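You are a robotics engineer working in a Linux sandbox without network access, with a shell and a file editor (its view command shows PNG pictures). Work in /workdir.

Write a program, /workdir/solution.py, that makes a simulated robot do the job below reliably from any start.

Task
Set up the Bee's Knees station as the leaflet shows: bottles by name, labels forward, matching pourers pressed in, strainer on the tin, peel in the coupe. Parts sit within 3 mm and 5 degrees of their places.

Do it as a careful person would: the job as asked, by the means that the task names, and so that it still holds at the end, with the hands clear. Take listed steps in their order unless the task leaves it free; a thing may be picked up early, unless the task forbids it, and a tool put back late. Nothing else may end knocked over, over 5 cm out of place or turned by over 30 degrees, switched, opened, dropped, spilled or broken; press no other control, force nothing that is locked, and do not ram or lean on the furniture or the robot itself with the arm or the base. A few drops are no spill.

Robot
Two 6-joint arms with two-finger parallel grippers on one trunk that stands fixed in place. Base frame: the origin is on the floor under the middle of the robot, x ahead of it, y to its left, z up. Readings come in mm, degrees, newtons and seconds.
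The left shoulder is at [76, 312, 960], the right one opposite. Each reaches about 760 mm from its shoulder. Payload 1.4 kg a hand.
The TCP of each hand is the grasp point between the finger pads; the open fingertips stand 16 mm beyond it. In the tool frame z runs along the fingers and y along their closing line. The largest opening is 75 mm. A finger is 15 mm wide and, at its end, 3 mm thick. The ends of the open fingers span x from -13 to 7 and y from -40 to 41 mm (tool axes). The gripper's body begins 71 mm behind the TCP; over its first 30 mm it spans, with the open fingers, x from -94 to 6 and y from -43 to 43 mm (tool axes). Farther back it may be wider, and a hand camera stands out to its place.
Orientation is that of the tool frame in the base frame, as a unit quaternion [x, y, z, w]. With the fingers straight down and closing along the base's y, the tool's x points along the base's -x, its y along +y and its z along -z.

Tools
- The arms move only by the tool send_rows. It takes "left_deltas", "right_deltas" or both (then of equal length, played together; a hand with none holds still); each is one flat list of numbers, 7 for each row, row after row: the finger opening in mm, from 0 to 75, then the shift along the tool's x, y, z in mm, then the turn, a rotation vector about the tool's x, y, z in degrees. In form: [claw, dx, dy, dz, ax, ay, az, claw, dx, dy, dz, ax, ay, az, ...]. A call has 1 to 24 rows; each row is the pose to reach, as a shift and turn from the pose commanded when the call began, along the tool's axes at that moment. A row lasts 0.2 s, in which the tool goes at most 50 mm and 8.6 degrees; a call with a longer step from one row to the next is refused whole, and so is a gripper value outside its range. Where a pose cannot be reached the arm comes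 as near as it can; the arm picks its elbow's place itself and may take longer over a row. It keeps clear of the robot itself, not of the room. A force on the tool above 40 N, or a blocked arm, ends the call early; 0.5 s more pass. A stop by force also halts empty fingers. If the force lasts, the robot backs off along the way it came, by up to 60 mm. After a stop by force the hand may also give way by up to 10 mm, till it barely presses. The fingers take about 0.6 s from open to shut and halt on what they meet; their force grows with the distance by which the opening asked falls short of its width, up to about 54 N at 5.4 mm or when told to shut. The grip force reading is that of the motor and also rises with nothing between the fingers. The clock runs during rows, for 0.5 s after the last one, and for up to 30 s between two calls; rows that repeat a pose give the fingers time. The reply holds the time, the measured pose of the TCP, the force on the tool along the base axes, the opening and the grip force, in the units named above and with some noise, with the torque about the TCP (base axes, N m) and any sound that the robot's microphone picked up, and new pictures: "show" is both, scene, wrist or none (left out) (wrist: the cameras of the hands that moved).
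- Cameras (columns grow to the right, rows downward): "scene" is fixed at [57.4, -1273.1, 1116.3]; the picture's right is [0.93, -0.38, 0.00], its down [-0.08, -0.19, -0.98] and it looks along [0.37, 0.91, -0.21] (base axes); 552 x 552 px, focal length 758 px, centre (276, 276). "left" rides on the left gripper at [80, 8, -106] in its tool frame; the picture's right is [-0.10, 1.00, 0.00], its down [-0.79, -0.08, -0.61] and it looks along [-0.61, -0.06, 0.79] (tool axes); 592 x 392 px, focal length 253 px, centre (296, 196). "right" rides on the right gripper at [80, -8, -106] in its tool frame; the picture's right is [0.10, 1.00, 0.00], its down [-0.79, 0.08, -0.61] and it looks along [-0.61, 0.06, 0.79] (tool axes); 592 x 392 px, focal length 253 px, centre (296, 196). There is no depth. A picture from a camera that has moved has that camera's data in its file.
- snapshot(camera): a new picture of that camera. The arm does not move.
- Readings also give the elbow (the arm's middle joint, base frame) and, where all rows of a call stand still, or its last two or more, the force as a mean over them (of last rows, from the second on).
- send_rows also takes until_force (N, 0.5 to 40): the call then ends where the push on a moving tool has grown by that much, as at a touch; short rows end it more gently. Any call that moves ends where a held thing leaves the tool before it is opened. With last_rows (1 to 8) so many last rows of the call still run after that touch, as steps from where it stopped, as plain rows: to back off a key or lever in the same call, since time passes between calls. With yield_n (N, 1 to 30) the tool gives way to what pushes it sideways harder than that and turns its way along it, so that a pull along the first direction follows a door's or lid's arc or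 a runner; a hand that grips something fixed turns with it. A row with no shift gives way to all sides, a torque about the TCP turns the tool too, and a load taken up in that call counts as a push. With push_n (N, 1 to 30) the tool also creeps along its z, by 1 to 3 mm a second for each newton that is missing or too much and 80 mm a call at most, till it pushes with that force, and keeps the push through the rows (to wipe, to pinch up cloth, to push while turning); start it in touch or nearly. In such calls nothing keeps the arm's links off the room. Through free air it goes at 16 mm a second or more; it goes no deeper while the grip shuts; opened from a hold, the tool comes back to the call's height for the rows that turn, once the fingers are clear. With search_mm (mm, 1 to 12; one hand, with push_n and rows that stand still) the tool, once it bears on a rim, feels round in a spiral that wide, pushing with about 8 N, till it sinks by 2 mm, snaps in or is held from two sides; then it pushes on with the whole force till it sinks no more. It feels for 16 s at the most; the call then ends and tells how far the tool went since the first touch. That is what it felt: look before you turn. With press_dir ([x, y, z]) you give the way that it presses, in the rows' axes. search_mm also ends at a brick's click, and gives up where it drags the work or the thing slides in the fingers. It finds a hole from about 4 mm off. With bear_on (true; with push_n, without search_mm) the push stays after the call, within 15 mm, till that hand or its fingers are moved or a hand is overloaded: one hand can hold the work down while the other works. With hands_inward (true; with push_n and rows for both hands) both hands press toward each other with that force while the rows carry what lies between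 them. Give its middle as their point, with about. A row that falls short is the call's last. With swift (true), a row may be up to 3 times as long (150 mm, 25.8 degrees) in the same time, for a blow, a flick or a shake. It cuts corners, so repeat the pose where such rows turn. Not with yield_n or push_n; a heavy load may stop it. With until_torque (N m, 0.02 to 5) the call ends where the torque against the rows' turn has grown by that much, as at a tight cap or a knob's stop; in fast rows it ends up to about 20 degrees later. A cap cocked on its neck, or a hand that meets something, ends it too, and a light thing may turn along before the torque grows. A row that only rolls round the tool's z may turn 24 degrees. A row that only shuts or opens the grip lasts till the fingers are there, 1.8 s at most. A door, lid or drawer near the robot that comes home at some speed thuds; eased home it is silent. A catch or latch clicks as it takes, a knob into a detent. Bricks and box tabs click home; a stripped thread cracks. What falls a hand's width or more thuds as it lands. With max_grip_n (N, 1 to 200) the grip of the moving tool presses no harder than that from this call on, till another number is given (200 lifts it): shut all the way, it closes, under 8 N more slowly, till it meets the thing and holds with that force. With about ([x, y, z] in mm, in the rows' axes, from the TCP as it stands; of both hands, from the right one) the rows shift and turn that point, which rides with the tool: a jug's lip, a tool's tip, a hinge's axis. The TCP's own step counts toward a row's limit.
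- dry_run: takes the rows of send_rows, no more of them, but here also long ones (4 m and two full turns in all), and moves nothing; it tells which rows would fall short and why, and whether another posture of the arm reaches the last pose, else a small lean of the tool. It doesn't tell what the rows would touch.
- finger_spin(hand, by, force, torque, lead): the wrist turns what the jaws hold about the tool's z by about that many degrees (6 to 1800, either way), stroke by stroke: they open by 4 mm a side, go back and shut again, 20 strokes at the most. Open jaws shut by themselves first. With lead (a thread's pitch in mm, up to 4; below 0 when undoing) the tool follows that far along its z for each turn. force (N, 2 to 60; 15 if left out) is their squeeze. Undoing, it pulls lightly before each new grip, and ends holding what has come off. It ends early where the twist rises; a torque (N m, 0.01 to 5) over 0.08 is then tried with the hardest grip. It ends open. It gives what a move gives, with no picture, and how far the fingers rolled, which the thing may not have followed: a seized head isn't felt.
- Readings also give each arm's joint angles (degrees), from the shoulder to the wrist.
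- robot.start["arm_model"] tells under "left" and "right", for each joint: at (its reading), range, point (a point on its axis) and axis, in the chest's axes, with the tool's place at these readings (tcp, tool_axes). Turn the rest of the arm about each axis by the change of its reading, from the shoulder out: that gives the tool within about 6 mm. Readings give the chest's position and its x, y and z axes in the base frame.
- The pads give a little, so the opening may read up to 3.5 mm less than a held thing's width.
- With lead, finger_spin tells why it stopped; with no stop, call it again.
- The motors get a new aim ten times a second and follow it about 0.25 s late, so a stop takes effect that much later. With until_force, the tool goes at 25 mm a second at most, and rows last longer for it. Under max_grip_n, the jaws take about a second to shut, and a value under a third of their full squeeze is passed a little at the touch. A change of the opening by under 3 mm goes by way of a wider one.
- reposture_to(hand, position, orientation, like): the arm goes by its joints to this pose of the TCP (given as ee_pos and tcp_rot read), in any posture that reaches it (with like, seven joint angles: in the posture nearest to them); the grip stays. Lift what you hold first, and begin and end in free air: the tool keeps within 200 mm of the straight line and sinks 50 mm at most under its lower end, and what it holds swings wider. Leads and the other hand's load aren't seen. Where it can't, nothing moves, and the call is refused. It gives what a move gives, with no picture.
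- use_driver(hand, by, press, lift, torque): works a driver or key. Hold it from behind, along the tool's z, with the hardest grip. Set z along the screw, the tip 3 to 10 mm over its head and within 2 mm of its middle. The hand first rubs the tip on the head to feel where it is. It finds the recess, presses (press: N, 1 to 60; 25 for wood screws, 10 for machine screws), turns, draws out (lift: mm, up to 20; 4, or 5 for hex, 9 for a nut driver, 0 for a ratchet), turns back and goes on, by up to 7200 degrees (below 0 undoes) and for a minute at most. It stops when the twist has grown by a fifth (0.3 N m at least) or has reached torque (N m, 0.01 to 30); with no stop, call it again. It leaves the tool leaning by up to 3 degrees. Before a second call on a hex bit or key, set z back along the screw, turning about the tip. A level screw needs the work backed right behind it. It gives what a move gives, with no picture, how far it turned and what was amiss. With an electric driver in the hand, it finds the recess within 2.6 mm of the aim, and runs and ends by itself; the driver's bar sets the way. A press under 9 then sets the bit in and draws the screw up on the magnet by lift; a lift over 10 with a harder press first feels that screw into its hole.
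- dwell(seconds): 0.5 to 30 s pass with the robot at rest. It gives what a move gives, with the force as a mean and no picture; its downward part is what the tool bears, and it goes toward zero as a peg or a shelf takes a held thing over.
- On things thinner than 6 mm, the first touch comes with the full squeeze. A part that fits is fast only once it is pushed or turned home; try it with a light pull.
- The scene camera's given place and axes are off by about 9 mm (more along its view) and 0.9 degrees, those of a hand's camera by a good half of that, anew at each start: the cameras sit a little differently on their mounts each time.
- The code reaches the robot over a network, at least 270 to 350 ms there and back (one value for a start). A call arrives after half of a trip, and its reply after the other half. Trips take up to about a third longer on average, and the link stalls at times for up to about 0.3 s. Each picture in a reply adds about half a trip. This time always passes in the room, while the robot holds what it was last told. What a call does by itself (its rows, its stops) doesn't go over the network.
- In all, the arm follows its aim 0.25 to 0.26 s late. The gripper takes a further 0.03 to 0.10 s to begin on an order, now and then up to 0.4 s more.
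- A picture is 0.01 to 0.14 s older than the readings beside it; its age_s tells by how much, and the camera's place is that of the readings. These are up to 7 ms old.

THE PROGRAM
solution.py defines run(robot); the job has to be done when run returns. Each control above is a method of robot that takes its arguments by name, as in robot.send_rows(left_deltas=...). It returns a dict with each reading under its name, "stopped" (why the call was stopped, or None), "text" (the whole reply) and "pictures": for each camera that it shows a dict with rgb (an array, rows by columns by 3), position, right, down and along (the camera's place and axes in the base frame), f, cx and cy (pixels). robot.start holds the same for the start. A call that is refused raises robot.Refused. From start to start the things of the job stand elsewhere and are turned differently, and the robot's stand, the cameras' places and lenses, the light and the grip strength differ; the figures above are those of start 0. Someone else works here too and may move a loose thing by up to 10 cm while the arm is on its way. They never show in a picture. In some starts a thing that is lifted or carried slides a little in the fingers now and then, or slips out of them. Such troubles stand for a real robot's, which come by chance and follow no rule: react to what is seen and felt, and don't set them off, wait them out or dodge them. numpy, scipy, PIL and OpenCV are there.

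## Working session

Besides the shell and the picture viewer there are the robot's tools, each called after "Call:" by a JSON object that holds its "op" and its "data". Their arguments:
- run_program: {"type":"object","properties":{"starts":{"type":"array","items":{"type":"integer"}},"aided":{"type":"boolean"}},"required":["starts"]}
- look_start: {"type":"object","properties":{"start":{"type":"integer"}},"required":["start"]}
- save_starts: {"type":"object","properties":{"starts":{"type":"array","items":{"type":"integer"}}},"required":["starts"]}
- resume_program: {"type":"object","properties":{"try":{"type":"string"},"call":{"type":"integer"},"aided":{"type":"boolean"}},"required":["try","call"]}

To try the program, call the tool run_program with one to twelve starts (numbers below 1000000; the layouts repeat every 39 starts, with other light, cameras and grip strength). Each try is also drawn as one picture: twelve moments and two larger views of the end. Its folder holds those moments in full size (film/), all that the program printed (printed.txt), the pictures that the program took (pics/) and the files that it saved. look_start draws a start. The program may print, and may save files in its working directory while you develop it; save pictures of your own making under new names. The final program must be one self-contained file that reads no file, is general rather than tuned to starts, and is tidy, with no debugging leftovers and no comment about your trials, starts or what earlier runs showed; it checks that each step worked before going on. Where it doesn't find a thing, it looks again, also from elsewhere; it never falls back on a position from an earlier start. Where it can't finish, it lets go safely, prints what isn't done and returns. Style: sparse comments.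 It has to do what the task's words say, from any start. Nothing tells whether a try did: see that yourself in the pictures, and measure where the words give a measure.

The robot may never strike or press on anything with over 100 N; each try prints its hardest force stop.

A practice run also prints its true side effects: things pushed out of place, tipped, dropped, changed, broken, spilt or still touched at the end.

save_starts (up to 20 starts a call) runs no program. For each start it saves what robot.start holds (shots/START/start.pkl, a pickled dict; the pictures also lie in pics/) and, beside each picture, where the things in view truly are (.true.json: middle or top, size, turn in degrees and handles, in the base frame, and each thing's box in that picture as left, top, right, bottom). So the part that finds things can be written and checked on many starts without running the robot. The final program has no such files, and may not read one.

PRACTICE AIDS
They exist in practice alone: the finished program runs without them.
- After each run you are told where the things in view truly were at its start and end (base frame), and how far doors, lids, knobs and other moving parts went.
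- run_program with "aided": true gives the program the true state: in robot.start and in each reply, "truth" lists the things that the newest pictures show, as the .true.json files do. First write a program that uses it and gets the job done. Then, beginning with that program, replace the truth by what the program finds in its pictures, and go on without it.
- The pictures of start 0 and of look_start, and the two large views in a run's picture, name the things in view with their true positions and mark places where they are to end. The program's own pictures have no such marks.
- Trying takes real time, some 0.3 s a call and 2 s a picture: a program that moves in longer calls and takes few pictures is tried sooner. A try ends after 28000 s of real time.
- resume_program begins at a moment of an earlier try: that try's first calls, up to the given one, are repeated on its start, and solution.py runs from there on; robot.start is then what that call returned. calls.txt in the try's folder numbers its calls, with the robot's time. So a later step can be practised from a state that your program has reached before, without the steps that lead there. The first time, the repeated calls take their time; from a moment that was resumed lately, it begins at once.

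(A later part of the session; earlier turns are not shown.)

```bash
cd /workdir && cat src/handle.py
```

```text
from find import *
# ---------------------------------------------------------------- handling things


def about(T, point, *sigmas):
    """The covariance of a pose that is loose by sigmas, along its own axes, about one of its points."""
    L = lever(T[:3, 3] - apply(T, point)) @ np.kron(np.eye(2), T[:3, :3])
    return L @ spread(*sigmas) @ L.T


def sliding(arm):
    """The covariance of a held thing that may have slid between the pads."""
    tool = arm.tool()
    L = lever(arm.held.pose[:3, 3] - tool[:3, 3]) @ np.kron(np.eye(2), tool[:3, :3])
    return L @ spread(5, 0, 5, 0, 7, 0) @ L.T


class Handler(Finder):
    """Takes things up and sets them down by what the cameras see."""
    SIDEWAYS = np.array([1, 1, 0, 1, 1, 1])

    def refit(self, thing, views, shift, lean, turn, point=None, least=0.22):
        """Fits a thing near its supposed pose, or farther off where that suits the views clearly better."""
        shape, others = thing.shape, self.known(thing)
        point, turn = shape.middle if point is None else point, np.array([turn, 3.0]) * (not shape.round)
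        cov = about(thing.pose, point, shift, shift, shift, *lean * shape.wobble, turn[0])
        slid = next((sliding(arm) for arm in self.arms if arm.held is thing), spread(2 * shift, 2 * shift, 0, 0, 0, 0))
        wide = 3 * cov + slid + about(thing.pose, point, 0, 0, 0, 0, 0, turn[1])
        fit, far = (max((Fit(shape, thing.pose, c, views, others) for _ in range(3)), key=lambda f: f.evidence) for c in (cov, wide))
        note("  refit", thing.name, fit.seen, fit.quality, fit.completeness(), offset(thing.pose, fit.pose), "far", far.evidence / (fit.evidence + 1e-6))
        if far.evidence > 1.12 * fit.evidence:
            fit = far
            note("  FAR", fit.quality, fit.completeness(), offset(thing.pose, fit.pose))
        if fit.quality < least:
            raise Trouble(f"the {thing.name} is not where it was")
        thing.pose = fit.pose

    def inspect(self, thing):
        """Measures a thing from close by."""
        arm = self.nearest_arm(thing.middle())
        views = self.close_views(arm, thing, thing.pose)
        thing.doubt = 2.0
        self.refit(thing, views, 3, 2, 10, least=0.25)
        thing.pose = thing.shape.settle(thing.pose)
        if lean_of(thing.pose) < 1:
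            self.refit(thing, views, 1, 0.2, 4)
            thing.pose = thing.shape.settle(thing.pose)
        height = apply(thing.pose, thing.shape.skin())[:, 2].min() - TABLE
        if lean_of(thing.pose) > 20 and height < 3:
            thing.pose = raised(thing.pose, -height)
        thing.doubt = -0.5
        self.hazards.pop(thing, None)
        if isinstance(thing.shape, Bottle):
            self.read_label(thing, views)
            self.seek_label(arm, thing)

    def sight(self, arm, thing, *slack):
        """Fits a thing as the arm's own camera sees it, free of the arm's errors."""
        view = self.look(arm)
        view.pose, view.cov = arm.tool() @ arm.mount(), np.zeros((6, 6))
        arm.carry()
        self.refit(thing, [view], *slack, arm.grasp.pose[:3, 3])

    def pick(self, arm, thing, grasp):
        shape, G = thing.shape, grasp.pose
        self.park(self.other(arm))
        arm.claw, arm.grasp = grasp.opening, grasp
        self.go(arm, [arm.solve(backed(thing.pose @ G, shape.approach))[0]])
        self.sight(arm, thing, 3, 0.3, 0.7)
        if self.hazards:
            raise Trouble("something has been moved")
        arm.near = shape
        arm.step(backed(thing.pose @ G, 42))
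        arm.step(backed(thing.pose @ G, 24))
        self.sight(arm, thing, 1.5, 0.2, 0.7)
        for back in (12, 5):
            arm.step(backed(thing.pose @ G, back))
        arm.glide(thing.pose @ G, 1.3)
        arm.set_claw(0.0, max_grip_n=shape.squeeze)
        note(" gripped", arm.width, grasp.width)
        if abs(arm.width - grasp.width) > 5 or arm.width < 0.4 * grasp.width:
            raise Trouble(f"the fingers missed the {thing.name}")
        arm.held, arm.hold, arm.load, arm.source = thing, inv(arm.tool()) @ thing.pose, shape.mass, thing.pose
        arm.hold[1, 3] -= apply(arm.hold, G[:3, 3])[1]
        T = arm.target
        for height in (6, 16, shape.lift):
            if arm.step(raised(T, height))[2] > 16:
                thing.fast = True
                arm.step(T)
                self.let_go(arm)
                raise Trouble(f"the {thing.name} is fast")
        arm.near = None
        self.sight(arm, thing, 1.0, 0.3, 0.7)
        arm.hold = inv(arm.tool()) @ thing.pose

    def observe(self, arm, base, place):
        """Learns from the other hand's camera where the thing in a hand is over its place."""
        thing, watcher, views = arm.held, self.other(arm), []
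        skin = thing.shape.skin()
        skin = skin[skin[:, 2] < 85][::2]
        points = np.vstack([apply(thing.pose, skin), apply(raised(place, thing.shape.hover - 6), skin * (1, 1, 0))])

        def dislike(toward, q):
            used = unit(np.array([(view.pose[:3, 3] - place[:3, 3]) * (1, 1, 0) for view in views] + [UP]))
            return 2 * np.abs(toward[:, 2] - 0.5) + 2.5 * np.abs(unit(toward * (1, 1, 0)) @ used.T).max(1) ** 2

        for _ in range(3):
            with contextlib.suppress(Trouble):
                views.append(self.register(watcher, self.look_at(watcher, points, 140, dislike, [thing])))
        views.append(self.look(arm))
        if base is not self.board:
            self.refit(base, views, 1.0, 0.2, 0.5, least=0.18)
            for view in views:
                self.pin(view, base)
        self.refit(thing, views, 1.5, 1.0, 0.6, inv(arm.hold)[:3, 3])
        arm.hold = inv(arm.tool()) @ thing.pose

    def sink(self, arm, place, rim, end):
        """Lowers a held thing to a height over its place, or till it stalls under a light push; gives its height."""
        push, miss = 0.0, np.zeros(6)
        for _ in range(40):
            before = arm.height_over(place)
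            if before < end or push > arm.held.shape.push:
                break
            above = before > rim - 1.5
            pace = 4.0 if not above else 0.0 if rim and rim + 1 < before < rim + 4 and norm(miss[:2]) > 0.8 else 2.0
            miss = arm.move_held(raised(place, before - pace), self.SIDEWAYS * above, push)
            sunk = before - arm.height_over(place)
            push = 1.3 * push + 0.3 if sunk < 0.2 * pace else 0.5 * push if sunk > pace + 1 else push
        note(" down", arm.height_over(place))
        return arm.height_over(place)

    def press(self, arm, place):
        """Pushes a pourer home and tries it with a light pull."""
        for push in (3.0, 5.0, 7.0, 9.0, 11.0):
            if push < 6 or "snap" not in arm.sounds:
                arm.move_held(raised(place, arm.height_over(place)), self.SIDEWAYS, push)
                note(" pressed", push, arm.height_over(place), arm.sounds)
        arm.lag = np.zeros(6)
        arm.move_held(place, np.zeros(6), -2.5)
        note(" pulled", arm.height_over(place))
        if arm.height_over(place) > 5.5:
            arm.sounds = ""

    def insert(self, arm, base, place, last):
        """Makes one try at lowering the held thing into its seat; tells whether it is in."""
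        thing, shape, seat = arm.held, arm.held.shape, place[:3, 3] - base.pose[:3, 3]
        arm.glide(raised(place, shape.hover) @ inv(arm.hold), 2.0, arm.hold[:3, 3])
        self.observe(arm, base, place)
        place[:3, 3] = base.pose[:3, 3] + seat
        if norm(offset(thing.pose, raised(place, shape.hover))) > 7:
            return False
        arm.glide(raised(place, shape.depth + 6) @ inv(arm.hold), 1.2, arm.hold[:3, 3])
        neck = isinstance(base.shape, Bottle)
        if self.sink(arm, place, shape.depth, 6.0 if neck and not last else 0.5) > max(shape.depth - 6, 4):
            return False
        if neck and last:
            self.press(arm, place)
        return True

    def put(self, arm, base, place, last=False):
        """Sets the held thing down, on the table or in its seat on a base, and lets go."""
        thing, shape, place = arm.held, arm.held.shape, place.copy()
        self.park(self.other(arm))
        self.go(arm, [arm.solve(raised(place, shape.lift) @ inv(arm.hold))[0]])
        arm.near, arm.sounds = shape, ""
        if base is None:
            with contextlib.suppress(Trouble):
                self.sight(arm, thing, 1.0, 0.3, 0.7)
                arm.hold = inv(arm.tool()) @ thing.pose
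            arm.glide(raised(place, 8) @ inv(arm.hold), 2.0, arm.hold[:3, 3])
            self.sink(arm, place, 0.0, -3.0)
            return self.let_go(arm)
        for _ in range(6):
            try:
                if self.insert(arm, base, place, last):
                    break
            except Slip:
                raise
            except Trouble as trouble:
                note(" again:", trouble)
                if "snap" in arm.sounds:
                    break
                arm.step(raised(place, shape.lift) @ inv(arm.hold))
        else:
            raise Trouble(f"the {thing.name} does not go into its place")
        try:
            self.let_go(arm)
        finally:
            thing.fast = "snap" in arm.sounds

    def let_go(self, arm):
        arm.target = arm.tool()
        for share in (0.5, 0.0) if arm.load > 0.1 else (0.0,):
            arm.load, arm.lag = share * arm.load, share * arm.lag
            with contextlib.suppress(Trouble):
                arm.step(arm.target, np.zeros(6))
        arm.held = None
        arm.set_claw(arm.grasp.opening)
        with contextlib.suppress(Trouble):
            self.park(self.other(arm))
        shape, arm.near = arm.near, None
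        arm.step(backed(arm.target, shape.approach))
```

```bash
cd /workdir && cat src/scene.py
```

```text
from arm import *
# ---------------------------------------------------------------- planning

Move = namedtuple("Move", "thing arm grasp place last cost")
FAR = 40.0
TURNS = pose(R=rot("z", np.arange(0, 360, 10)))


def backed(T, distance):
    """A grasp drawn back, half upward and half along the fingers."""
    return pose(distance * unit(UP - T[..., :3, 2])) @ T


def shortest_way(nodes, tips, free):
    """Leads from the first node to the second. Edges are tried as needed; those near a blocked one grow dearer."""
    along = tips - tips[:, None]
    length = norm(along) + 2 * distance.cdist(nodes[:, 3:], nodes[:, 3:])
    cost, good = length + 60, np.zeros(length.shape, bool)
    for _ in range(90):
        before = csgraph.dijkstra(np.where(good, length + 30, cost), indices=1, return_predecessors=True)[1]
        if before[0] < 0:
            break
        way = [0]
        while way[-1] != 1:
            i, j = way[-1], before[way[-1]]
            share = np.linspace(0, 1, int(length[i, j] / 14) + 3)
            blocked = [] if good[i, j] else share[~free(nodes[i] + np.outer(share, nodes[j] - nodes[i]))]
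            if len(blocked):
                spot = tips[i] + np.median(blocked) * along[i, j] - tips[:, None]
                foot = ((spot * along).sum(2) / (norm(along) ** 2 + 1)).clip(0, 1)[..., None] * along
                cost += 200 * np.exp(-(norm(spot - foot) / 45) ** 2)
                cost[i, j] = cost[j, i] = np.inf
                break
            good[i, j] = good[j, i] = True
            way.append(j)
        else:
            return way
    return None


class Scene:
    """The things on the table as far as they are known, and where the arms can go among them."""
    TRUNK, MAST = ((0, 0, 400), (160, 420, 460)), 45.0
    SPAN, WALL = 640.0, 110.0

    def __init__(self, arms, things):
        self.arms, self.things = arms, {thing.name: thing for thing in things}
        self.floor, self.front, self.outline = TABLE + Bottle.HEIGHT, 520.0, np.zeros((0, 2))
        self.hazards = {}

    def other(self, arm):
        return next(a for a in self.arms if a is not arm)

    def known(self, *but):
        return [t for t in self.things.values() if t.pose is not None and t not in but]

    def keep_off(self, thing):
        """Keeps the arms above all places that a thing may have got to."""
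        half = thing.shape.half
        self.hazards[thing] = thing.middle()[:2], 100 + half[:2].max(), TABLE + 2 * half[2] + 6

    def over_table(self, points):
        p = apply(inv(self.things["leaflet"].pose), points)
        return (np.abs(p[..., 0]) < self.SPAN - 110) & (p[..., 1] > -460)

    def gaps(self, points, radii, things, floor):
        gap = points[..., 2] - floor
        leaflet, flat = self.things["leaflet"].pose, points.reshape(-1, 3)
        if leaflet is None:
            gap = np.minimum(gap, self.front - points[..., 0])
        else:
            p = apply(inv(leaflet), points)
            gap = np.minimum(gap, np.minimum(self.WALL - p[..., 1], np.maximum(self.SPAN - np.abs(p[..., 0]), p[..., 2] - 180)))
        low, high = flat.min(0), flat.max(0)
        for thing in things:
            if box_gap(thing.middle(), (low + high) / 2, (high - low) / 2) < norm(thing.shape.half) + FAR + np.max(radii):
                gap = np.minimum(gap, thing.gap(points, FAR + radii))
        return np.minimum(gap - radii, FAR)

    def clearance(self, arm, q, tool, width, things, carrying=False):
        """The centres and radii of the arm's spheres and of its load's, and the room around each."""
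        points, radii = arm_spheres(arm.hand, q, tool, width)
        upper_arm = list(zip(np.moveaxis(points, -2, 0), radii))[-6:]
        points, radii = points[..., :-6, :], radii[:-6]
        outer = np.arange(len(radii)) < len(GRIPPER) + 5
        if carrying:
            skin = apply(tool @ arm.hold, arm.held.shape.skin())
            n = skin.shape[-2]
            points, radii, outer = np.concatenate([points, skin], -2), np.r_[radii, [2.0] * n], np.r_[outer, [True] * n]
        trunk = np.minimum(box_gap(points, *self.TRUNK), norm(points[..., :2]) - self.MAST)
        for centre, radius in upper_arm:
            trunk = np.minimum(trunk, norm(points - centre[..., None, :]) - radius)
        gap = np.minimum(self.gaps(points, radii, things, self.floor), np.where(outer, trunk - radii, FAR))
        for centre, radius, top in self.hazards.values():
            gap = np.minimum(gap, points[..., 2] - radii - top + 2 * np.maximum(norm(points[..., :2] - centre) - radius, 0))
        return points, radii, gap

    def room_to_move(self, arm, q, width):
        points, radii, gap = self.clearance(arm, q, arm.tool(q), width, self.known(arm.held), arm.held is not None)
        other = self.other(arm).spheres()[FINGERS:]
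        apart = distance.cdist(points.reshape(-1, 3), other[:, :3]) - other[:, 3]
        return points, np.minimum(gap, apart.min(1).reshape(gap.shape) - radii - 15)

    def route(self, arm, goal):
        """Nodes of a free way to the joint angles goal."""
        ends, width = np.array([arm.q, goal]), arm.width if arm.held else arm.claw
        end_points, end_gaps = self.room_to_move(arm, ends, width)
        low, high = np.minimum(LOW + 1, ends.min(0) - 0.1), np.maximum(HIGH - 1, ends.max(0) + 0.1)
        a, b = to_chart(ends)

        def free(u, margin):
            q = from_chart(u)
            points, gap = self.room_to_move(arm, q, width)
            needed = (end_gaps[:, None] - 2 + margin / 120 * norm(points - end_points[:, None])).min(0)
            return (gap >= np.minimum(needed, margin)).all(1) & ((q > low) & (q < high)).all(1)

        for margin, n in ((24, 0), (24, 30), (20, 80), (14, 80), (9, 120)):
            wrist, m = 0 if arm.held else 15, 6 * n + 1
            T = links(arm.hand, from_chart(a + np.outer(RNG.uniform(-0.7, 1.7, m).clip(0, 1), b - a)))[-1]
            aside = RNG.normal((-40, 0, 130, 0, 0, 0), (70, 60, 70, wrist, wrist, 20), (m, 6)) * RNG.uniform(0.2, 1.4, (m, 1))
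            q, room = ik(arm.hand, nudge(T, aside))
            extra = to_chart(np.vstack([q[room > 1], goal]))
            nodes = np.vstack([a, b, extra[free(extra, margin)][:n]])
            way = shortest_way(nodes, links(arm.hand, from_chart(nodes))[-1][:, :3, 3], lambda u: free(u, margin))
            if way:
                note("  route", arm.hand, margin, len(way))
                return nodes[way]
        raise Trouble(f"the {arm.hand} arm has no free way")

    def vantage(self, arm, points, reach, dislike, ignore=(), worth=None):
        """Joint angles, best first, from which the hand's camera sees the points from about that far."""
        worth = np.full(len(points), 2.5 / len(points)) if worth is None else worth
        n, centre = 5000, worth @ points / worth.sum()
        heading = bearing(centre - shoulder(arm.hand)) + RNG.uniform(-110, 110, n)
        R = aim(heading, RNG.uniform(-30, 70, n), RNG.normal(0, 22, n))
        far = RNG.uniform(0, 1.0, n)
        ray = unit(np.c_[RNG.uniform(-0.65, 0.65, n), RNG.uniform(-0.55, -0.1, n), np.ones(n)])
        T = pose(centre, R) @ pose(-apply(arm.mount(), ray * reach * np.exp(far)[:, None]))
        q, room = arm.solve(T, 1)
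        q, cameras, far = q[room > 3], T[room > 3] @ arm.mount(), far[room > 3]
        x, y, z = np.moveaxis(apply(inv(cameras), points), -1, 0)
        framed = (np.abs(x) < 1.1 * z) & (y > -0.74 * z) & (y < np.minimum(np.abs(x) - 0.15 * z, 0.4 * z))
        cost = far + dislike(unit(cameras[:, :3, 3] - centre), q) + np.abs(q - arm.q).max(1) / 600 - framed @ worth
        order = np.argsort(cost)[:700]
        if len(order):
            order = order[self.room_to_move(arm, q[order], 0.0)[1].min(1) > 25][:60]
        if not len(order):
            raise Trouble(f"the {arm.hand} camera has no place to look from")
        things, spheres = self.known(*ignore), self.other(arm).spheres()
        for i in order:
            cost[i] += (framed[i] & ~in_sight(points, cameras[i, :3, 3], spheres, things)) @ worth
        return q[order[np.argsort(cost[order])]]

    def ease(self, arm, thing, grasps):
        """The costs of grasps, given in the base frame, for taking or leaving a thing; infinite where they do not fit."""
        (T, opening, width, _), things = grasps, self.known(thing)
        lowest = apply(T, GRIPPER[FINGERS::3, :3])[..., 2].min(1)
        cost = np.where((T[:, 2, 2] < 0.1) & (lowest > TABLE + 10) & (ik(arm.hand, T)[1] > -6), 0.0, np.inf)
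        # The fingers may come down to what is under them, but must keep off what is beside them.
        stages = [(raised(T, 3.5), gape) for gape in (opening, width, (opening + width) / 2)]
        stages += [(backed(T, share * thing.shape.approach), opening) for share in (1, 0.4, 0.17)]
        for poses, gape in stages + [(raised(T, thing.shape.lift), width)]:
            alive = np.flatnonzero(cost < np.inf)
            if len(alive):
                q, room = arm.solve(poses[alive], 1)
                tips, fingers, rest = np.split(self.clearance(arm, q, poses[alive], gape[alive], things)[2], (TIPS, FINGERS), 1)
                gap = np.minimum(np.minimum(tips.min(1) + 5, fingers.min(1) + 4), rest.min(1) + 1.5)
                dear = 1.5 * np.exp(-gap.clip(0) / 7) + 0.4 * np.exp(-room.clip(0) / 6)
                cost[alive] += np.where((room > 3) & (gap > 8), dear, np.inf)
        return cost

    def grasp_costs(self, thing, grasps, places):
        """The cost of each arm's each grasp for the thing at each of some places."""
        every = select(grasps, np.tile(np.arange(len(grasps.cost)), len(places)))
        every = every._replace(pose=(places[:, None] @ grasps.pose).reshape(-1, 4, 4))
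        key = np.round(every.pose.reshape(-1, 16) @ np.sin(np.arange(1.0, 17) ** 2) + every.opening, 6)
        _, first, again = np.unique(key, return_index=True, return_inverse=True)
        costs = np.hstack([[self.ease(arm, thing, select(every, some)) for arm in self.arms]
                           for some in np.array_split(first, len(first) // 5000 + 1)])
        return np.hstack([row[again].reshape(len(places), -1) for row in costs])

    def free_spots(self, thing, radius):
        """Places on the table, among the things that stand on it, where a thing can be set down."""
        feet = np.vstack([apply(t.pose, t.shape.skin())[:, :2] for t in self.known()] + [self.outline])
        self.outline = cv2.convexHull(feet.astype(np.float32))[:, 0]
        low, high = self.outline.min(0), self.outline.max(0)
        spots = np.column_stack(grid(np.arange(low[0], high[0], 20), np.arange(low[1], high[1], 20), TABLE + 5))
        inside = np.array([cv2.pointPolygonTest(self.outline, (float(x), float(y)), True) for x, y, _ in spots])
        room = np.min([t.gap(spots, 0) for t in self.known(thing)], 0) - radius
        room = np.minimum(np.minimum(room, inside + 28 - radius), 60) - norm(spots[:, :2] - (400, 0)) / 40
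        kept = []
        for i in np.argsort(-room)[:(room > 10).sum()]:
            if all(norm(spots[i] - other) > 70 for other in kept):
                kept.append(spots[i])
        return [pose(spot - 5 * UP) for spot in kept[:30]]

    def stops(self, thing):
        """Groups of poses, with a cost, at which a thing can wait for another grasp."""
        shape, holder, others = thing.shape, self.things["holder"], self.known(thing)
        groups = [(T @ TURNS, 6.0 * isinstance(shape, Pourer)) for T in self.free_spots(thing, shape.half[1])]
        if isinstance(shape, Pourer):
            if lean_of(thing.pose) > 20:
                level = rotvec(unit(np.cross(UP, thing.pose[:3, 2])) * (90 - lean_of(thing.pose))) @ thing.pose[:3, :3]
                lying = pose(shape.half[1] * UP, level) @ pose(-shape.half[2] * UP)
                yield from ((T @ TURNS[::2] @ lying, 0.0) for T in self.free_spots(thing, shape.half[2])[:6])
            if holder.pose is not None:
                groups += [(holder.pose @ pose([0, y, Holder.SEAT]) @ TURNS, 0.0) for y in Holder.HOLES]
                others.remove(holder)
        for places, cost in groups:
            skin = apply(places, shape.skin())
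            places = places[np.min([t.gap(skin, FAR).min(1) for t in others], 0) > 12]
            if len(places):
                yield places, cost

    def next_move(self, thing, goals):
        """The first of at most four moves that bring a thing to a goal; its cost is infinite if there are none."""
        grasps = thing.shape.grasps()
        start = self.grasp_costs(thing, grasps, thing.pose[None]).reshape(2, -1)
        useful = (grasps.cost < 3) | (start.min(0) < np.inf)
        grasps = select(grasps, useful)
        own = np.tile(grasps.cost, (2, 1))
        for arm, grasp in thing.shunned:
            own[self.arms.index(arm)] += 1.5 * np.exp(-(norm(offset(grasp.pose, grasps.pose)) / 35) ** 2)
        own = own.ravel()
        start = start[:, useful].ravel() + own
        places, table = goals, self.grasp_costs(thing, grasps, goals)
        # A pourer can also wait, loose, in its bottle. One that has fallen must be measured upright before it goes home.
        fallen = isinstance(thing.shape, Pourer) and lean_of(thing.pose) > 10
        stops = []
        if start.min() < np.inf and (fallen or (start + table).min() > 5):
            stops = list(self.stops(thing)) + [(goals[0] @ TURNS, 1.0)] * isinstance(thing.shape, Pourer)
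        if stops:
            between, end = np.vstack([p for p, _ in stops]), table
            there = np.vstack([self.grasp_costs(thing, grasps, p) + cost / 2 for p, cost in stops])
            a, b, via = thing.pose[:3, 3], goals[0, :3, 3], between[:, :3, 3]
            toll = 4 + (norm(via - a) + norm(via - b) - norm(a - b) + 0.3 * norm(via - b)) / 400
            for _ in range(3):
                table = np.vstack([end, there + ((there + own + table.min(0)).min(1) + toll)[:, None]])
            places = np.vstack([goals, between])
        total = start + table
        total[:len(goals) * fallen] = np.inf
        place, choice = np.unravel_index(total.argmin(), total.shape)
        note(" plan", thing.name, "cost", total[place, choice], start[choice], table[place, choice])
        side, index = divmod(choice, len(grasps.cost))
        return Move(thing, self.arms[side], select(grasps, index), places[place], place < len(goals), total[place, choice])
```

```bash
cd /workdir && cat src/shapes.py
```

```text
from geo import *
# ---------------------------------------------------------------- shapes

Grasp = namedtuple("Grasp", "pose opening width cost")
ANY, LIGHTER = np.zeros(3), np.ones(3) / 3
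AROUND = np.arange(0.0, 360, 10)


def edge_rows(points, normals, contrast=ANY, weight=1.0):
    """Edge points: place, normal of the sight plane, colour change along it (zero for any), weight."""
    n = len(points)
    return np.c_[points, unit(normals), np.broadcast_to(contrast, (n, 3)), np.broadcast_to(weight, n)]


def crease(curve, eye, contrast=ANY, weight=1.0, facing=(-2, 2), radius=0.0):
    """Edges of a curve where it faces the eye that much; with a radius, one side of a tube around it."""
    P, along, out = curve
    ray = unit(eye - P)
    m = unit(np.cross(along, ray))
    m *= np.where((m * out).sum(1) < 0, -1.0, 1.0)[:, None]
    face = (ray * out).sum(1)
    return edge_rows(P + np.reshape(radius, (-1, 1)) * m, m, contrast, weight)[(face > facing[0]) & (face < facing[1])]


def tube(curve, eye, radius, weight=1.0):
    return np.vstack([crease(curve, eye, ANY, weight, radius=s * radius) for s in (1, -1)])


def squircle(angle, p):
    """Support distance and point, at a normal's angle, of a unit section that is round for p = 2, square for 1."""
    u = np.stack([np.cos(angle), np.sin(angle)], -1)
    p = np.broadcast_to(p, np.shape(angle))[..., None]
    s = (np.abs(u) ** p).sum(-1, keepdims=True) ** (1 / p)
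    return s[..., 0], np.sign(u) * (np.abs(u) / s) ** (p - 1)


def ring(r, z, n=32, centre=(0, 0), p=2.0, inward=False):
    a = (np.arange(n) + 0.5) * 2 * np.pi / n
    u = np.c_[np.cos(a), np.sin(a), np.zeros(n)]
    out = unit(np.sign(u) * np.abs(u) ** (1 / (p - 1)))
    P = np.c_[r * squircle(bearing(out) * RAD, p)[1] + centre, np.full(n, z)]
    return P, np.cross(UP, out), -out if inward else out


def strokes(corners, normal=UP, step=8.0, closed=True):
    """Points along a polygon that runs counterclockwise about the normal."""
    corners, parts = np.array(corners, float), []
    for a, b in zip(corners, np.roll(corners, -1, 0) if closed else corners[1:]):
        n = max(2, round(norm(b - a) / step))
        parts.append(np.c_[a + np.outer((np.arange(n) + 0.7) / (n + 0.4), b - a), np.tile(unit(b - a), (n, 1))])
    parts = np.vstack(parts)
    return parts[:, :3], parts[:, 3:], np.cross(parts[:, 3:], normal)


def oblong(x, y, a, b, z, step=8.0, inward=False):
    return strokes([(x - a, y - b, z), (x + a, y - b, z), (x + a, y + b, z), (x - a, y + b, z)],
                   -UP if inward else UP, step)


def contour(profile, heights, eye, contrast=ANY, weight=1.0):
    """Silhouette of a turned profile of rows (r, z) or (r, z, p)."""
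    profile, z = np.array(profile, float), np.tile(heights, 2).astype(float)
    side = np.repeat([1.0, -1.0], len(heights))

    def section(angle, at):
        r = np.interp(at, profile[:, 1], profile[:, 0])
        s, xy = squircle(angle, np.interp(at, profile[:, 1], profile[:, 2]) if profile.shape[1] > 2 else 2.0)
        return r * s, r[:, None] * xy

    toward = bearing(eye) * RAD
    angle = toward + side * np.pi / 2
    for _ in range(3 if profile.shape[1] > 2 else 1):
        high, low = section(angle, z + 1)[0], section(angle, z - 1)[0]
        slope = (high - low) / 2
        cos = ((high + low) / 2 + slope * (eye[2] - z)) / max(norm(eye[:2]), 1e-3)
        angle = toward + side * np.arccos(np.clip(cos, -1, 1))
    rows = edge_rows(np.c_[section(angle, z)[1], z], np.c_[np.cos(angle), np.sin(angle), -slope], contrast, weight)
    return rows[np.abs(cos) < 0.9]


def past_disc(rows, eye, r, z):
    """The edge points that a level disc does not hide."""
    share = (z - rows[:, 2]) / (eye[2] - rows[:, 2] + 1e-9)
    return rows[(share < 1e-3) | (share > 1) | (norm(rows[:, :2] + share[:, None] * (eye[:2] - rows[:, :2])) > r)]


def box_gap(p, centre, half):
    d = np.abs(p - centre) - half
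    return norm(np.maximum(d, 0)) + np.minimum(np.maximum(np.maximum(d[..., 0], d[..., 1]), d[..., -1]), 0)


class Turned:
    """Signed distance to an outline of rows (r, z) that is turned about z."""

    def __init__(self, outline):
        inside = np.zeros((800, 300), np.uint8)
        cv2.fillPoly(inside, [np.int32(np.round((np.array(outline)[:, :2] + (0, 100)) * 2))], 1)
        self.table = (cv2.distanceTransform(1 - inside, cv2.DIST_L2, 0)
                      - cv2.distanceTransform(inside, cv2.DIST_L2, 0)) / 2

    def __call__(self, p):
        r, z = np.hypot(p[..., 0], p[..., 1]) * 2 + 0.5, p[..., 2] * 2 + 200.5
        return self.table[np.clip(z, 0, 799).astype(int), np.minimum(r, 299).astype(int)]


def hollow(profile, wall, floor):
    return [(0, 0)] + profile + [(r - wall, z) for r, z in profile[::-1] if z > floor] + [(0, floor)]


def pinches(heading, tilt, lowest, x=0.0, aside=0.0, bank=0.0, pad=(0, 0, 9)):
    """Tool poses with the pads over (x, 0), or aside of it along the closing line, and the fingertips that low."""
    R = aim(heading, tilt, bank)
    T = pose(np.c_[x - aside * np.sin(heading * RAD), aside * np.cos(heading * RAD), 0 * heading], R) @ inv(pose(pad))
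    T[:, 2, 3] += lowest - apply(T, [(8.5, 0, 16.5), (-6.5, 0, 16.5)])[..., 2].min(1)
    return T


def grasp_table(*families):
    """One Grasp of arrays, from families of (tool poses, opening, width held, costs)."""
    rows = [(poses, *(np.full(len(poses), value, float) for value in rest)) for poses, *rest in families]
    return Grasp(*map(np.concatenate, zip(*rows)))


def select(grasps, index):
    return Grasp(*(column[index] for column in grasps))


class Shape:
    """A rigid part whose origin is the middle of its foot. It gives edges(eye), gap(points) and grasps()."""
    bounds = ((0, 0, 0), (0, 0, 0))
    round, period = False, 360
    outline, size_error = None, 0.006
    mass, squeeze, push = 0.0, 25, 3.0
    approach, lift, hover, depth = 60.0, 32.0, 22.0, 14.0
    steep, slack, wobble = 0.5, 3.5, np.ones(2)

    def __init__(self):
        low, high = np.array(self.bounds, float)
        self.middle, self.half = (low + high) / 2, (high - low) / 2
        self.skin_points = None

    def skin(self):
        """Points all over the surface."""
        if self.skin_points is None:
            p = np.stack(grid(*[np.arange(a, b + 0.1, 1.5) for a, b in zip(*self.bounds)]), 1)
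            p = p[np.abs(self.gap(p)) < 1.0]
            p = p[np.argsort(-norm(p - self.middle))]
            self.skin_points = p[np.unique(np.floor(p / 13), axis=0, return_index=True)[1]]
        return self.skin_points

    def turn(self, T, R):
        """Turns a pose about the shape's middle."""
        return T @ pose(self.middle, R) @ pose(-self.middle)

    def settle(self, T):
        """A nearly upright pose is taken to be upright."""
        return T if lean_of(T) > 4 else self.turn(T, T[:3, :3].T @ rot("z", yaw_of(T)))


class ShutFingers(Shape):
    size_error = 0.0
    OUTLINE = np.array([(8.9, 1.05, 15), (8.9, 3.7, 0), (8.9, 6.2, -14), (8.9, 11.05, -26), (8.9, 16.25, -38)])

    def edges(self, eye):
        return np.vstack([crease(strokes(self.OUTLINE * (1, s, 1), (-s, 0, 0), 4, False), eye, weight=0.3) for s in (1, -1)])


class Board(Shape):
    bounds = ((-150, -100, 0), (150, 100, 24))
    TOP, FLOOR, BACK, FRONT, PLATES = 24.0, 10.0, 56.0, -50.0, 12.0
    COLUMNS, RADII = (-95.0, 0.0, 95.0), (30.1, 21.3, 35.3)
    INKS = ((0.6, -0.6, 0.0), (-0.3, -0.4, 0.5), (-0.6, 0.0, 0.4))
    outline, size_error = oblong(0, 0, 150, 100, TOP, 12), 0.0

    def __init__(self):
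        super().__init__()
        self.curves = [(self.outline, LIGHTER, 1.0, (-2, 0)), (self.outline, -LIGHTER, 1.0, (0.15, 2)),
                       (oblong(0, 0, 150, 100, 0, 12), LIGHTER, 0.7, (0.15, 2))]
        for z, contrast, weight in ((self.TOP, -LIGHTER, 1.0), (self.FLOOR, LIGHTER, 0.4)):
            walls = [oblong(x, self.BACK, 27.5, 27.5, z, 9, True) for x in self.COLUMNS]
            walls += [ring(r, z, 24, (x, self.FRONT), inward=True) for x, r in zip(self.COLUMNS, self.RADII)]
            self.curves.append(([np.vstack(w) for w in zip(*walls)], contrast, weight, (0.3, 2)))
        self.curves += [(oblong(x, self.PLATES, 34.2, 8.9, self.TOP, 10), ink, 0.6, (-2, 2))
                        for x, ink in zip(self.COLUMNS, self.INKS)]

    def edges(self, eye):
        return np.vstack([crease(curve, eye, *rest) for curve, *rest in self.curves])

    def gap(self, p):
        i = np.clip(np.round(p[..., 0] / 95) + 1, 0, 2).astype(int)
        x = p[..., 0] - np.take(self.COLUMNS, i)
        pocket = np.minimum(np.maximum(np.abs(x), np.abs(p[..., 1] - self.BACK)) - 27.5,
                            np.hypot(x, p[..., 1] - self.FRONT) - np.take(self.RADII, i))
        return np.maximum(box_gap(p, self.middle, self.half), -np.maximum(pocket, self.FLOOR - p[..., 2]))


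class Holder(Shape):
    bounds = ((-25, -95, 0), (25, 95, 24))
    HOLES, SEAT = (-70.0, 0.0, 70.0), 6.0
    outline, period = oblong(0, 0, 25, 95, 24), 180

    def edges(self, eye):
        return np.vstack([crease(self.outline, eye, LIGHTER, facing=(-2, 0)),
                          crease(oblong(0, 0, 25, 95, 0), eye, LIGHTER, facing=(0, 2))])

    def gap(self, p):
        hole = np.hypot(p[..., 0], wrap(p[..., 1], 70.0)) - 10.5
        return np.maximum(box_gap(p, self.middle, self.half), -hole)


class Leaflet(Shape):
    bounds = ((-210, -97, 0), (210, 97, 266))
    FACE = pose([0, -96, 3], rot("x", 62))

    def edges(self, eye):
        def on_face(corners, **how):
            return strokes(apply(self.FACE, corners), self.FACE[:3, 2], 14, **how)
        sides = [on_face(c, closed=False) for c in ([(210, 0, 0), (210, 297, 0), (-210, 297, 0), (-210, 0, 0)],
                                                    [(-210, 0, 0), (210, 0, 0)])]
        return np.vstack([crease(sides[0], eye), crease(sides[1], eye, -LIGHTER)])

    def gap(self, p):
        face = apply(inv(self.FACE), p)[..., 2]
        back = (p[..., 1] - 97 + 0.19 * p[..., 2]) * 0.98
        return np.maximum(box_gap(p, self.middle, self.half), np.maximum(face, back))


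class Bottle(Shape):
    bounds = ((-27, -27, 0), (27, 27, 170))
    mass, squeeze = 0.4, 200
    HEIGHT, FACE = 170.0, 26.5
    LABEL = (17.1, 29.8, 55.3, 73.2)
    PROFILE = [(25.9, 0, 1.26), (25.9, 85, 1.26), (24.2, 97, 1.32), (20.9, 112, 1.57), (17.5, 125, 1.85),
               (15.3, 136, 2.0), (14.5, 146, 2.0), (14.5, 165, 2.0), (15.1, 167, 2.0), (15.1, 170, 2.0)]
    LIQUID = (23.9, 79.5)
    LIP = (13.4, 169.3, 1.4)
    outline, period = ring(*LIP[:2]), 90
    turned = Turned([(0, 0, 0)] + PROFILE + [(0, 170, 0)])

    def __init__(self, ink, liquid):
        """Takes the tints of the label's band and of the liquid. Faces holds the odds of each to bear the label."""
        super().__init__()
        self.ink, self.liquid, self.faces = np.array(ink), np.array(liquid), np.zeros(4)

    def edges(self, eye):
        rows = [contour(self.PROFILE, np.arange(8, 84, 5), eye),
                contour(self.PROFILE, np.arange(90, 162, 6), eye, weight=0.6),
                tube(ring(*self.LIP[:2], 20), eye, self.LIP[2], 0.8),
                crease(ring(*self.LIQUID, 32, p=1.25), eye, weight=0.4),
                crease(ring(25.0, 0.7, 32, p=1.25), eye, weight=0.4, facing=(0.1, 2))]
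        if self.faces[0] > 0.5 and unit(eye - (0, -self.FACE, 52))[1] < -0.25:
            a, low, mid, high = self.LABEL
            y, out = -self.FACE, (0, -1, 0)
            frame = strokes([(-a, y, low), (a, y, low), (a, y, high), (-a, y, high)], out, 4)
            band = strokes([(-a, y, mid), (a, y, mid)], out, 4, False)
            rows += [crease(frame, eye, weight=2.0), crease(band, eye, LIGHTER, 2.0)]
        return np.vstack(rows)

    def gap(self, p):
        x, y = np.abs(p[..., 0]) + 1e-6, np.abs(p[..., 1])
        n = np.interp(p[..., 2], (85, 130), (5, 2))
        return self.turned(np.stack([(x ** n + y ** n) ** (1 / n), 0 * x, p[..., 2]], -1))

    def grasps(self):
        heading, tilt = grid(AROUND, (0, 15, 30, 45, 55, 65, 75, 85))
        return grasp_table((pinches(heading, tilt, 147, pad=(-2, 0, 7)), 60, 30, np.abs(tilt - 45) / 90))


class Pourer(Shape):
    bounds = ((-18, -15, 0), (15, 15, 83))
    approach, lift, hover, depth = 80.0, 34.0, 26.0, 18.0
    size_error = 0.012
    PLUG = 18.0
    PROFILE = [(8.0, 0), (8.8, 17.9), (15.0, 18), (15.0, 30.7), (12.5, 34.1)]
    SPOUT = np.array([(0, 34, 5.1), (0, 55, 4.2), (-4.2, 67, 3.45), (-13.9, 81.3, 2.6)])
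    turned = Turned([(0, 0)] + PROFILE + [(0, 34)])

    def __init__(self, hue, saturation):
        super().__init__()
        self.colour, self.spot = (hue, saturation), (0, 0, 26)

    def spout(self, z):
        x, height, r = self.SPOUT.T
        return np.stack([np.interp(z, height, x), 0 * z, z], -1), np.interp(z, height, r)

    def edges(self, eye):
        z = np.arange(38, 81, 2.5)
        P, r = self.spout(z)
        along = unit(self.spout(z + 1)[0] - self.spout(z - 1)[0])
        across = np.tile(norm(np.cross(along, unit(eye - P))) > 0.3, 2)
        low, high, top = self.PROFILE[2:]
        x, height, radius = self.SPOUT[-1]
        mouth = [part @ rot("y", np.arcsin(along[-1, 0]) / RAD).T for part in ring(radius, 0, 12)]
        mouth[0] += (x, 0, height)
        rows = np.vstack([tube((P, along, np.cross(along, eye - P)), eye, r)[across],
                          crease(mouth, eye, facing=(-2 if along[-1] @ unit(eye - P[-1]) > 0.3 else 0, 2)),
                          contour(self.PROFILE, [3, 6, 9, 12, 15], eye, LIGHTER, 0.6),
                          contour(self.PROFILE, np.arange(20, 29, 2), eye, weight=1.5),
                          crease(ring(*low, 28), eye, facing=(-2 if eye[2] < 10 else 0.05, 2)),
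                          crease(ring(*high, 28), eye, facing=(-0.75, 0)),
                          crease(ring(*high, 28), eye, weight=0.4, facing=(0, 2)),
                          crease(ring(*top, 20), eye, weight=0.6, facing=(-2, -0.75)),
                          crease(ring(*self.PROFILE[0], 12), eye, weight=0.6, facing=(0.2, 2) if eye[2] > 0 else (-2, 0))])
        return past_disc(past_disc(rows, eye, low[0] - 0.3, low[1] + 0.5), eye, high[0] - 0.3, high[1] - 0.5)

    def gap(self, p):
        centre, r = self.spout(np.clip(p[..., 2], 34, 81))
        return np.minimum(self.turned(p), norm(p - centre) - r)

    def grasps(self):
        heading, tilt = grid(AROUND, np.r_[-140:-49:10, -20, 0, 15, 30:141:10])
        on_spout = (np.abs(np.sin(heading * RAD)) > 0.8) & (np.abs(tilt - 15) < 50)
        lowest = self.PLUG + np.interp(np.abs(tilt), (50, 90), (4, 1.5))
        collar, cost, tip = pinches(heading, tilt, lowest, pad=(1, 0, 9)), np.abs(tilt - 35) / 90, (1, 0, 12)
        return grasp_table((collar, 50, 29, cost + on_spout), (collar, 38, 29, cost + 2 * on_spout + 1),
                           (pinches(heading, tilt, lowest, pad=tip), 38, 29, cost + 2 * on_spout + 4),
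                           (pinches(*grid(AROUND, np.r_[-130:-89:10, 90:141:10]), 5, pad=tip), 38, 17, 5),
                           (pinches(*grid(AROUND, np.r_[-90:-39:10, 50:91:10]), 39, pad=tip), 22, 9, 5))


class Tin(Shape):
    bounds = ((-38, -38, 0), (38, 38, 120))
    round = True
    mass = 0.12
    PROFILE = [(27.6, 0), (37.7, 120)]
    RIM = (37.4, 119.7, 0.7)
    outline = ring(*RIM[:2])
    gap = Turned([(0, 0)] + PROFILE + [(36, 120), (27, 2), (0, 2)])

    def edges(self, eye):
        return np.vstack([contour(self.PROFILE, np.arange(5, 116, 6), eye), tube(self.outline, eye, self.RIM[2], 0.7),
                          crease(ring(*self.PROFILE[0]), eye, facing=(0.15, 2))])

    def grasps(self):
        heading, tilt, side = grid(AROUND, (0, 15, 30, 45, 55), (1, -1))
        rim = pinches(heading, tilt, 105, 0, 36 * side, -4.3 * side, (-5, 0, 3)), 26, 4, np.abs(tilt - 15) / 60
        return grasp_table(rim, (pinches(*grid(AROUND, (58, 65, 72)), 58), 75, 69, 1.5))


class Jigger(Shape):
    bounds = ((-24, -24, 0), (24, 24, 93))
    round = True
    mass, squeeze = 0.06, 12
    PROFILE = [(20.0, 0), (9.5, 35), (8.3, 42), (23.3, 92)]
    RIM = (23.1, 92.3, 0.45)
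    outline = ring(*RIM[:2], 24)
    gap = Turned([(0, 0)] + PROFILE + [(22, 92), (8, 44), (0, 44)])

    def edges(self, eye):
        body = np.vstack([contour(self.PROFILE, np.r_[3:33:4, 46:90:4], eye), crease(ring(*self.PROFILE[0], 24), eye, facing=(-0.1, 2))])
        return np.vstack([past_disc(body, eye, *self.RIM[:2]), tube(self.outline, eye, self.RIM[2], 0.7)])

    def grasps(self):
        heading, tilt = grid(AROUND, (0, 15, 30, 45, 55, 65))
        return grasp_table((pinches(heading, tilt, 80, pad=(-2, 0, 6)), 70, 46, np.abs(tilt - 25) / 90))


class Coupe(Shape):
    bounds = ((-45, -45, 0), (45, 45, 118))
    round = True
    mass = 0.12
    PROFILE = [(34.1, 0), (34.1, 2), (10.0, 7), (4.8, 15), (4.8, 56), (7.0, 65), (17.5, 71), (32.5, 81),
               (41.0, 93), (44.7, 106), (44.5, 118)]
    RIM = (43.3, 116.4, 1.4)
    outline = ring(*RIM[:2], 40)
    FLOOR = 68.0
    gap = Turned(hollow(PROFILE, 3, FLOOR))

    def edges(self, eye):
        return np.vstack([tube(self.outline, eye, self.RIM[2]),
                          contour(self.PROFILE, np.r_[18:56:5, 72:114:4], eye, weight=0.5),
                          crease(ring(*self.PROFILE[1]), eye, weight=0.5)])

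    def grasps(self):
        heading, tilt, side = grid(AROUND, (0, 15, 30, 45, 55), (1, -1))
        return grasp_table((pinches(heading, tilt, 105, aside=42.5 * side, pad=(-5, 0, 3)), 24, 4, np.abs(tilt - 15) / 60))


class Strainer(Shape):
    bounds = ((-36, -47, 0), (110, 47, 12))
    mass, push = 0.04, 1.5
    hover, depth, slack = 18.0, 10.0, 2.5
    DISC, TOP = 34.0, 11.2
    HANDLE = [(38, -8.2), (101, -10.5), (108.5, -4.5), (108.5, 4.5), (101, 10.5), (38, 8.2)]
    EAR = (120.0, 36.0, 50.0, 6.0)

    def __init__(self):
        super().__init__()
        disc = ring(self.DISC, self.TOP, 48)
        turn, near, far, half = self.EAR
        a = np.abs(bearing(disc[0]))
        ear = np.array([(near, -half, self.TOP), (far, -half, self.TOP), (far, half, self.TOP), (near, half, self.TOP)])
        curves = [[c[(a > 18) & (np.abs(a - turn) > 14)] for c in disc],
                  strokes([(x, y, self.TOP) for x, y in self.HANDLE], step=5, closed=False)]
        curves += [strokes(ear @ rot("z", s * turn).T, step=4, closed=False) for s in (1, -1)]
        self.outline = [np.vstack(part) for part in zip(*curves)]

    def edges(self, eye):
        return crease(self.outline, eye)

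    def gap(self, p):
        ear = np.stack([p[..., 0], np.abs(p[..., 1]), p[..., 2]], -1) @ rot("z", self.EAR[0])
        disc = box_gap(np.stack([np.hypot(p[..., 0], p[..., 1]), p[..., 2]], -1), (0, 5.7), (self.DISC, 5.7))
        return np.minimum(disc, np.minimum(box_gap(p, (70, 0, 10.6), (40, 9, 1)), box_gap(ear, (40, 0, 10.6), (10, 6, 1))))

    def grasps(self):
        heading, tilt, x = grid((0.0, 180.0), (-30, -15, 0, 15, 30, 45), (56, 70))
        return grasp_table((pinches(heading, tilt, 3.0, x), 38, 17, np.abs(tilt - 10) / 60 + (x - 56) / 30))


class Dish(Shape):
    bounds = ((-32, -32, 0), (32, 32, 8))
    round = True
    FLOOR = 3.5
    outline = ring(32.1, 7.6, 40)
    gap = Turned([(0, 0), (24, 0), (32, 6), (32, 8), (22, FLOOR), (0, FLOOR)])

    def edges(self, eye):
        return crease(self.outline, eye, (0, -0.3, -0.7))


class Peel(Shape):
    """A strip wound about x. Its roll about that axis is kept as the winding's phase."""
    bounds = ((-16, -8, 0), (16, 8, 16))
    period, colour, spot = 180, (49, 0.6), (0, 0, 13)
    squeeze, push = 4, 1.0
    approach, lift, hover, depth = 80.0, 70.0, 58.0, 0.0
    steep, slack, wobble, size_error = 0.9, 2.5, np.array([8, 2]), 0.04
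    WIND, phase = (7.35, 12.8, 4.8, 1.7, -272.0), 3.0
    ZEST = np.array([-0.35, -0.25, 0.6])

    def settle(self, T):
        roll = np.arctan2(T[2, 1], T[2, 2]) / RAD
        self.phase -= roll
        return self.turn(T, rot("x", -roll))

    def edges(self, eye):
        (r, reach, widest, taper, sweep), phase = self.WIND, self.phase
        u = np.linspace(-0.97, 0.97, 44)
        a, half = (sweep * u + phase) * RAD, widest - taper * u[:, None] ** 2
        radial, x = np.c_[0 * a, np.sin(a), np.cos(a)], np.tile((1.0, 0, 0), (len(u), 1))
        P, along = reach * u[:, None] * x + r * radial + 8 * UP, unit(reach / (sweep * RAD) * x + r * np.cross(radial, x))
        ray = unit(eye - P)
        face = (radial * ray).sum(1)
        rows = []
        for side in (x, -x):
            through = P + half * side - (2 * r * face / (1.001 - ray[:, 0] ** 2))[:, None] * ray
            turn = np.arctan2(through[:, 1], through[:, 2] - 8) / RAD - phase - sweep * through[:, 0] / reach
            hidden = (face < 0) & (np.abs(wrap(turn) * reach / sweep) < widest) & (np.abs(through[:, 0]) < self.half[0])
            rows.append(crease((P + half * side, along, side), eye, np.outer(face > 0, self.ZEST))[~hidden])
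        for i in np.flatnonzero(face[1:] * face[:-1] < 0):
            share = face[i] / (face[i] - face[i + 1])
            at, out = (v[i] + share * (v[i + 1] - v[i]) for v in (P, radial))
            rows.append(edge_rows(at + 0.5 * out + np.outer((-2.5, 0, 2.5), x[0]), np.tile(out, (3, 1)), self.ZEST, 1.5))
        return np.vstack(rows)

    def gap(self, p):
        return box_gap(np.stack([p[..., 0], np.hypot(p[..., 1], p[..., 2] - 8)], -1), (0, 7.7), (15.5, 0.3))

    def grasps(self):
        heading, tilt = grid((0.0, 180.0), (-15, 0, 10, 20, 30, 40))
        return grasp_table((pinches(heading, tilt, 2.5), 24, 15, np.abs(tilt - 5) / 60),
                           (pinches(heading + 90, tilt, 3.0), 40, 30, 1.5 + np.abs(tilt - 5) / 60))
```

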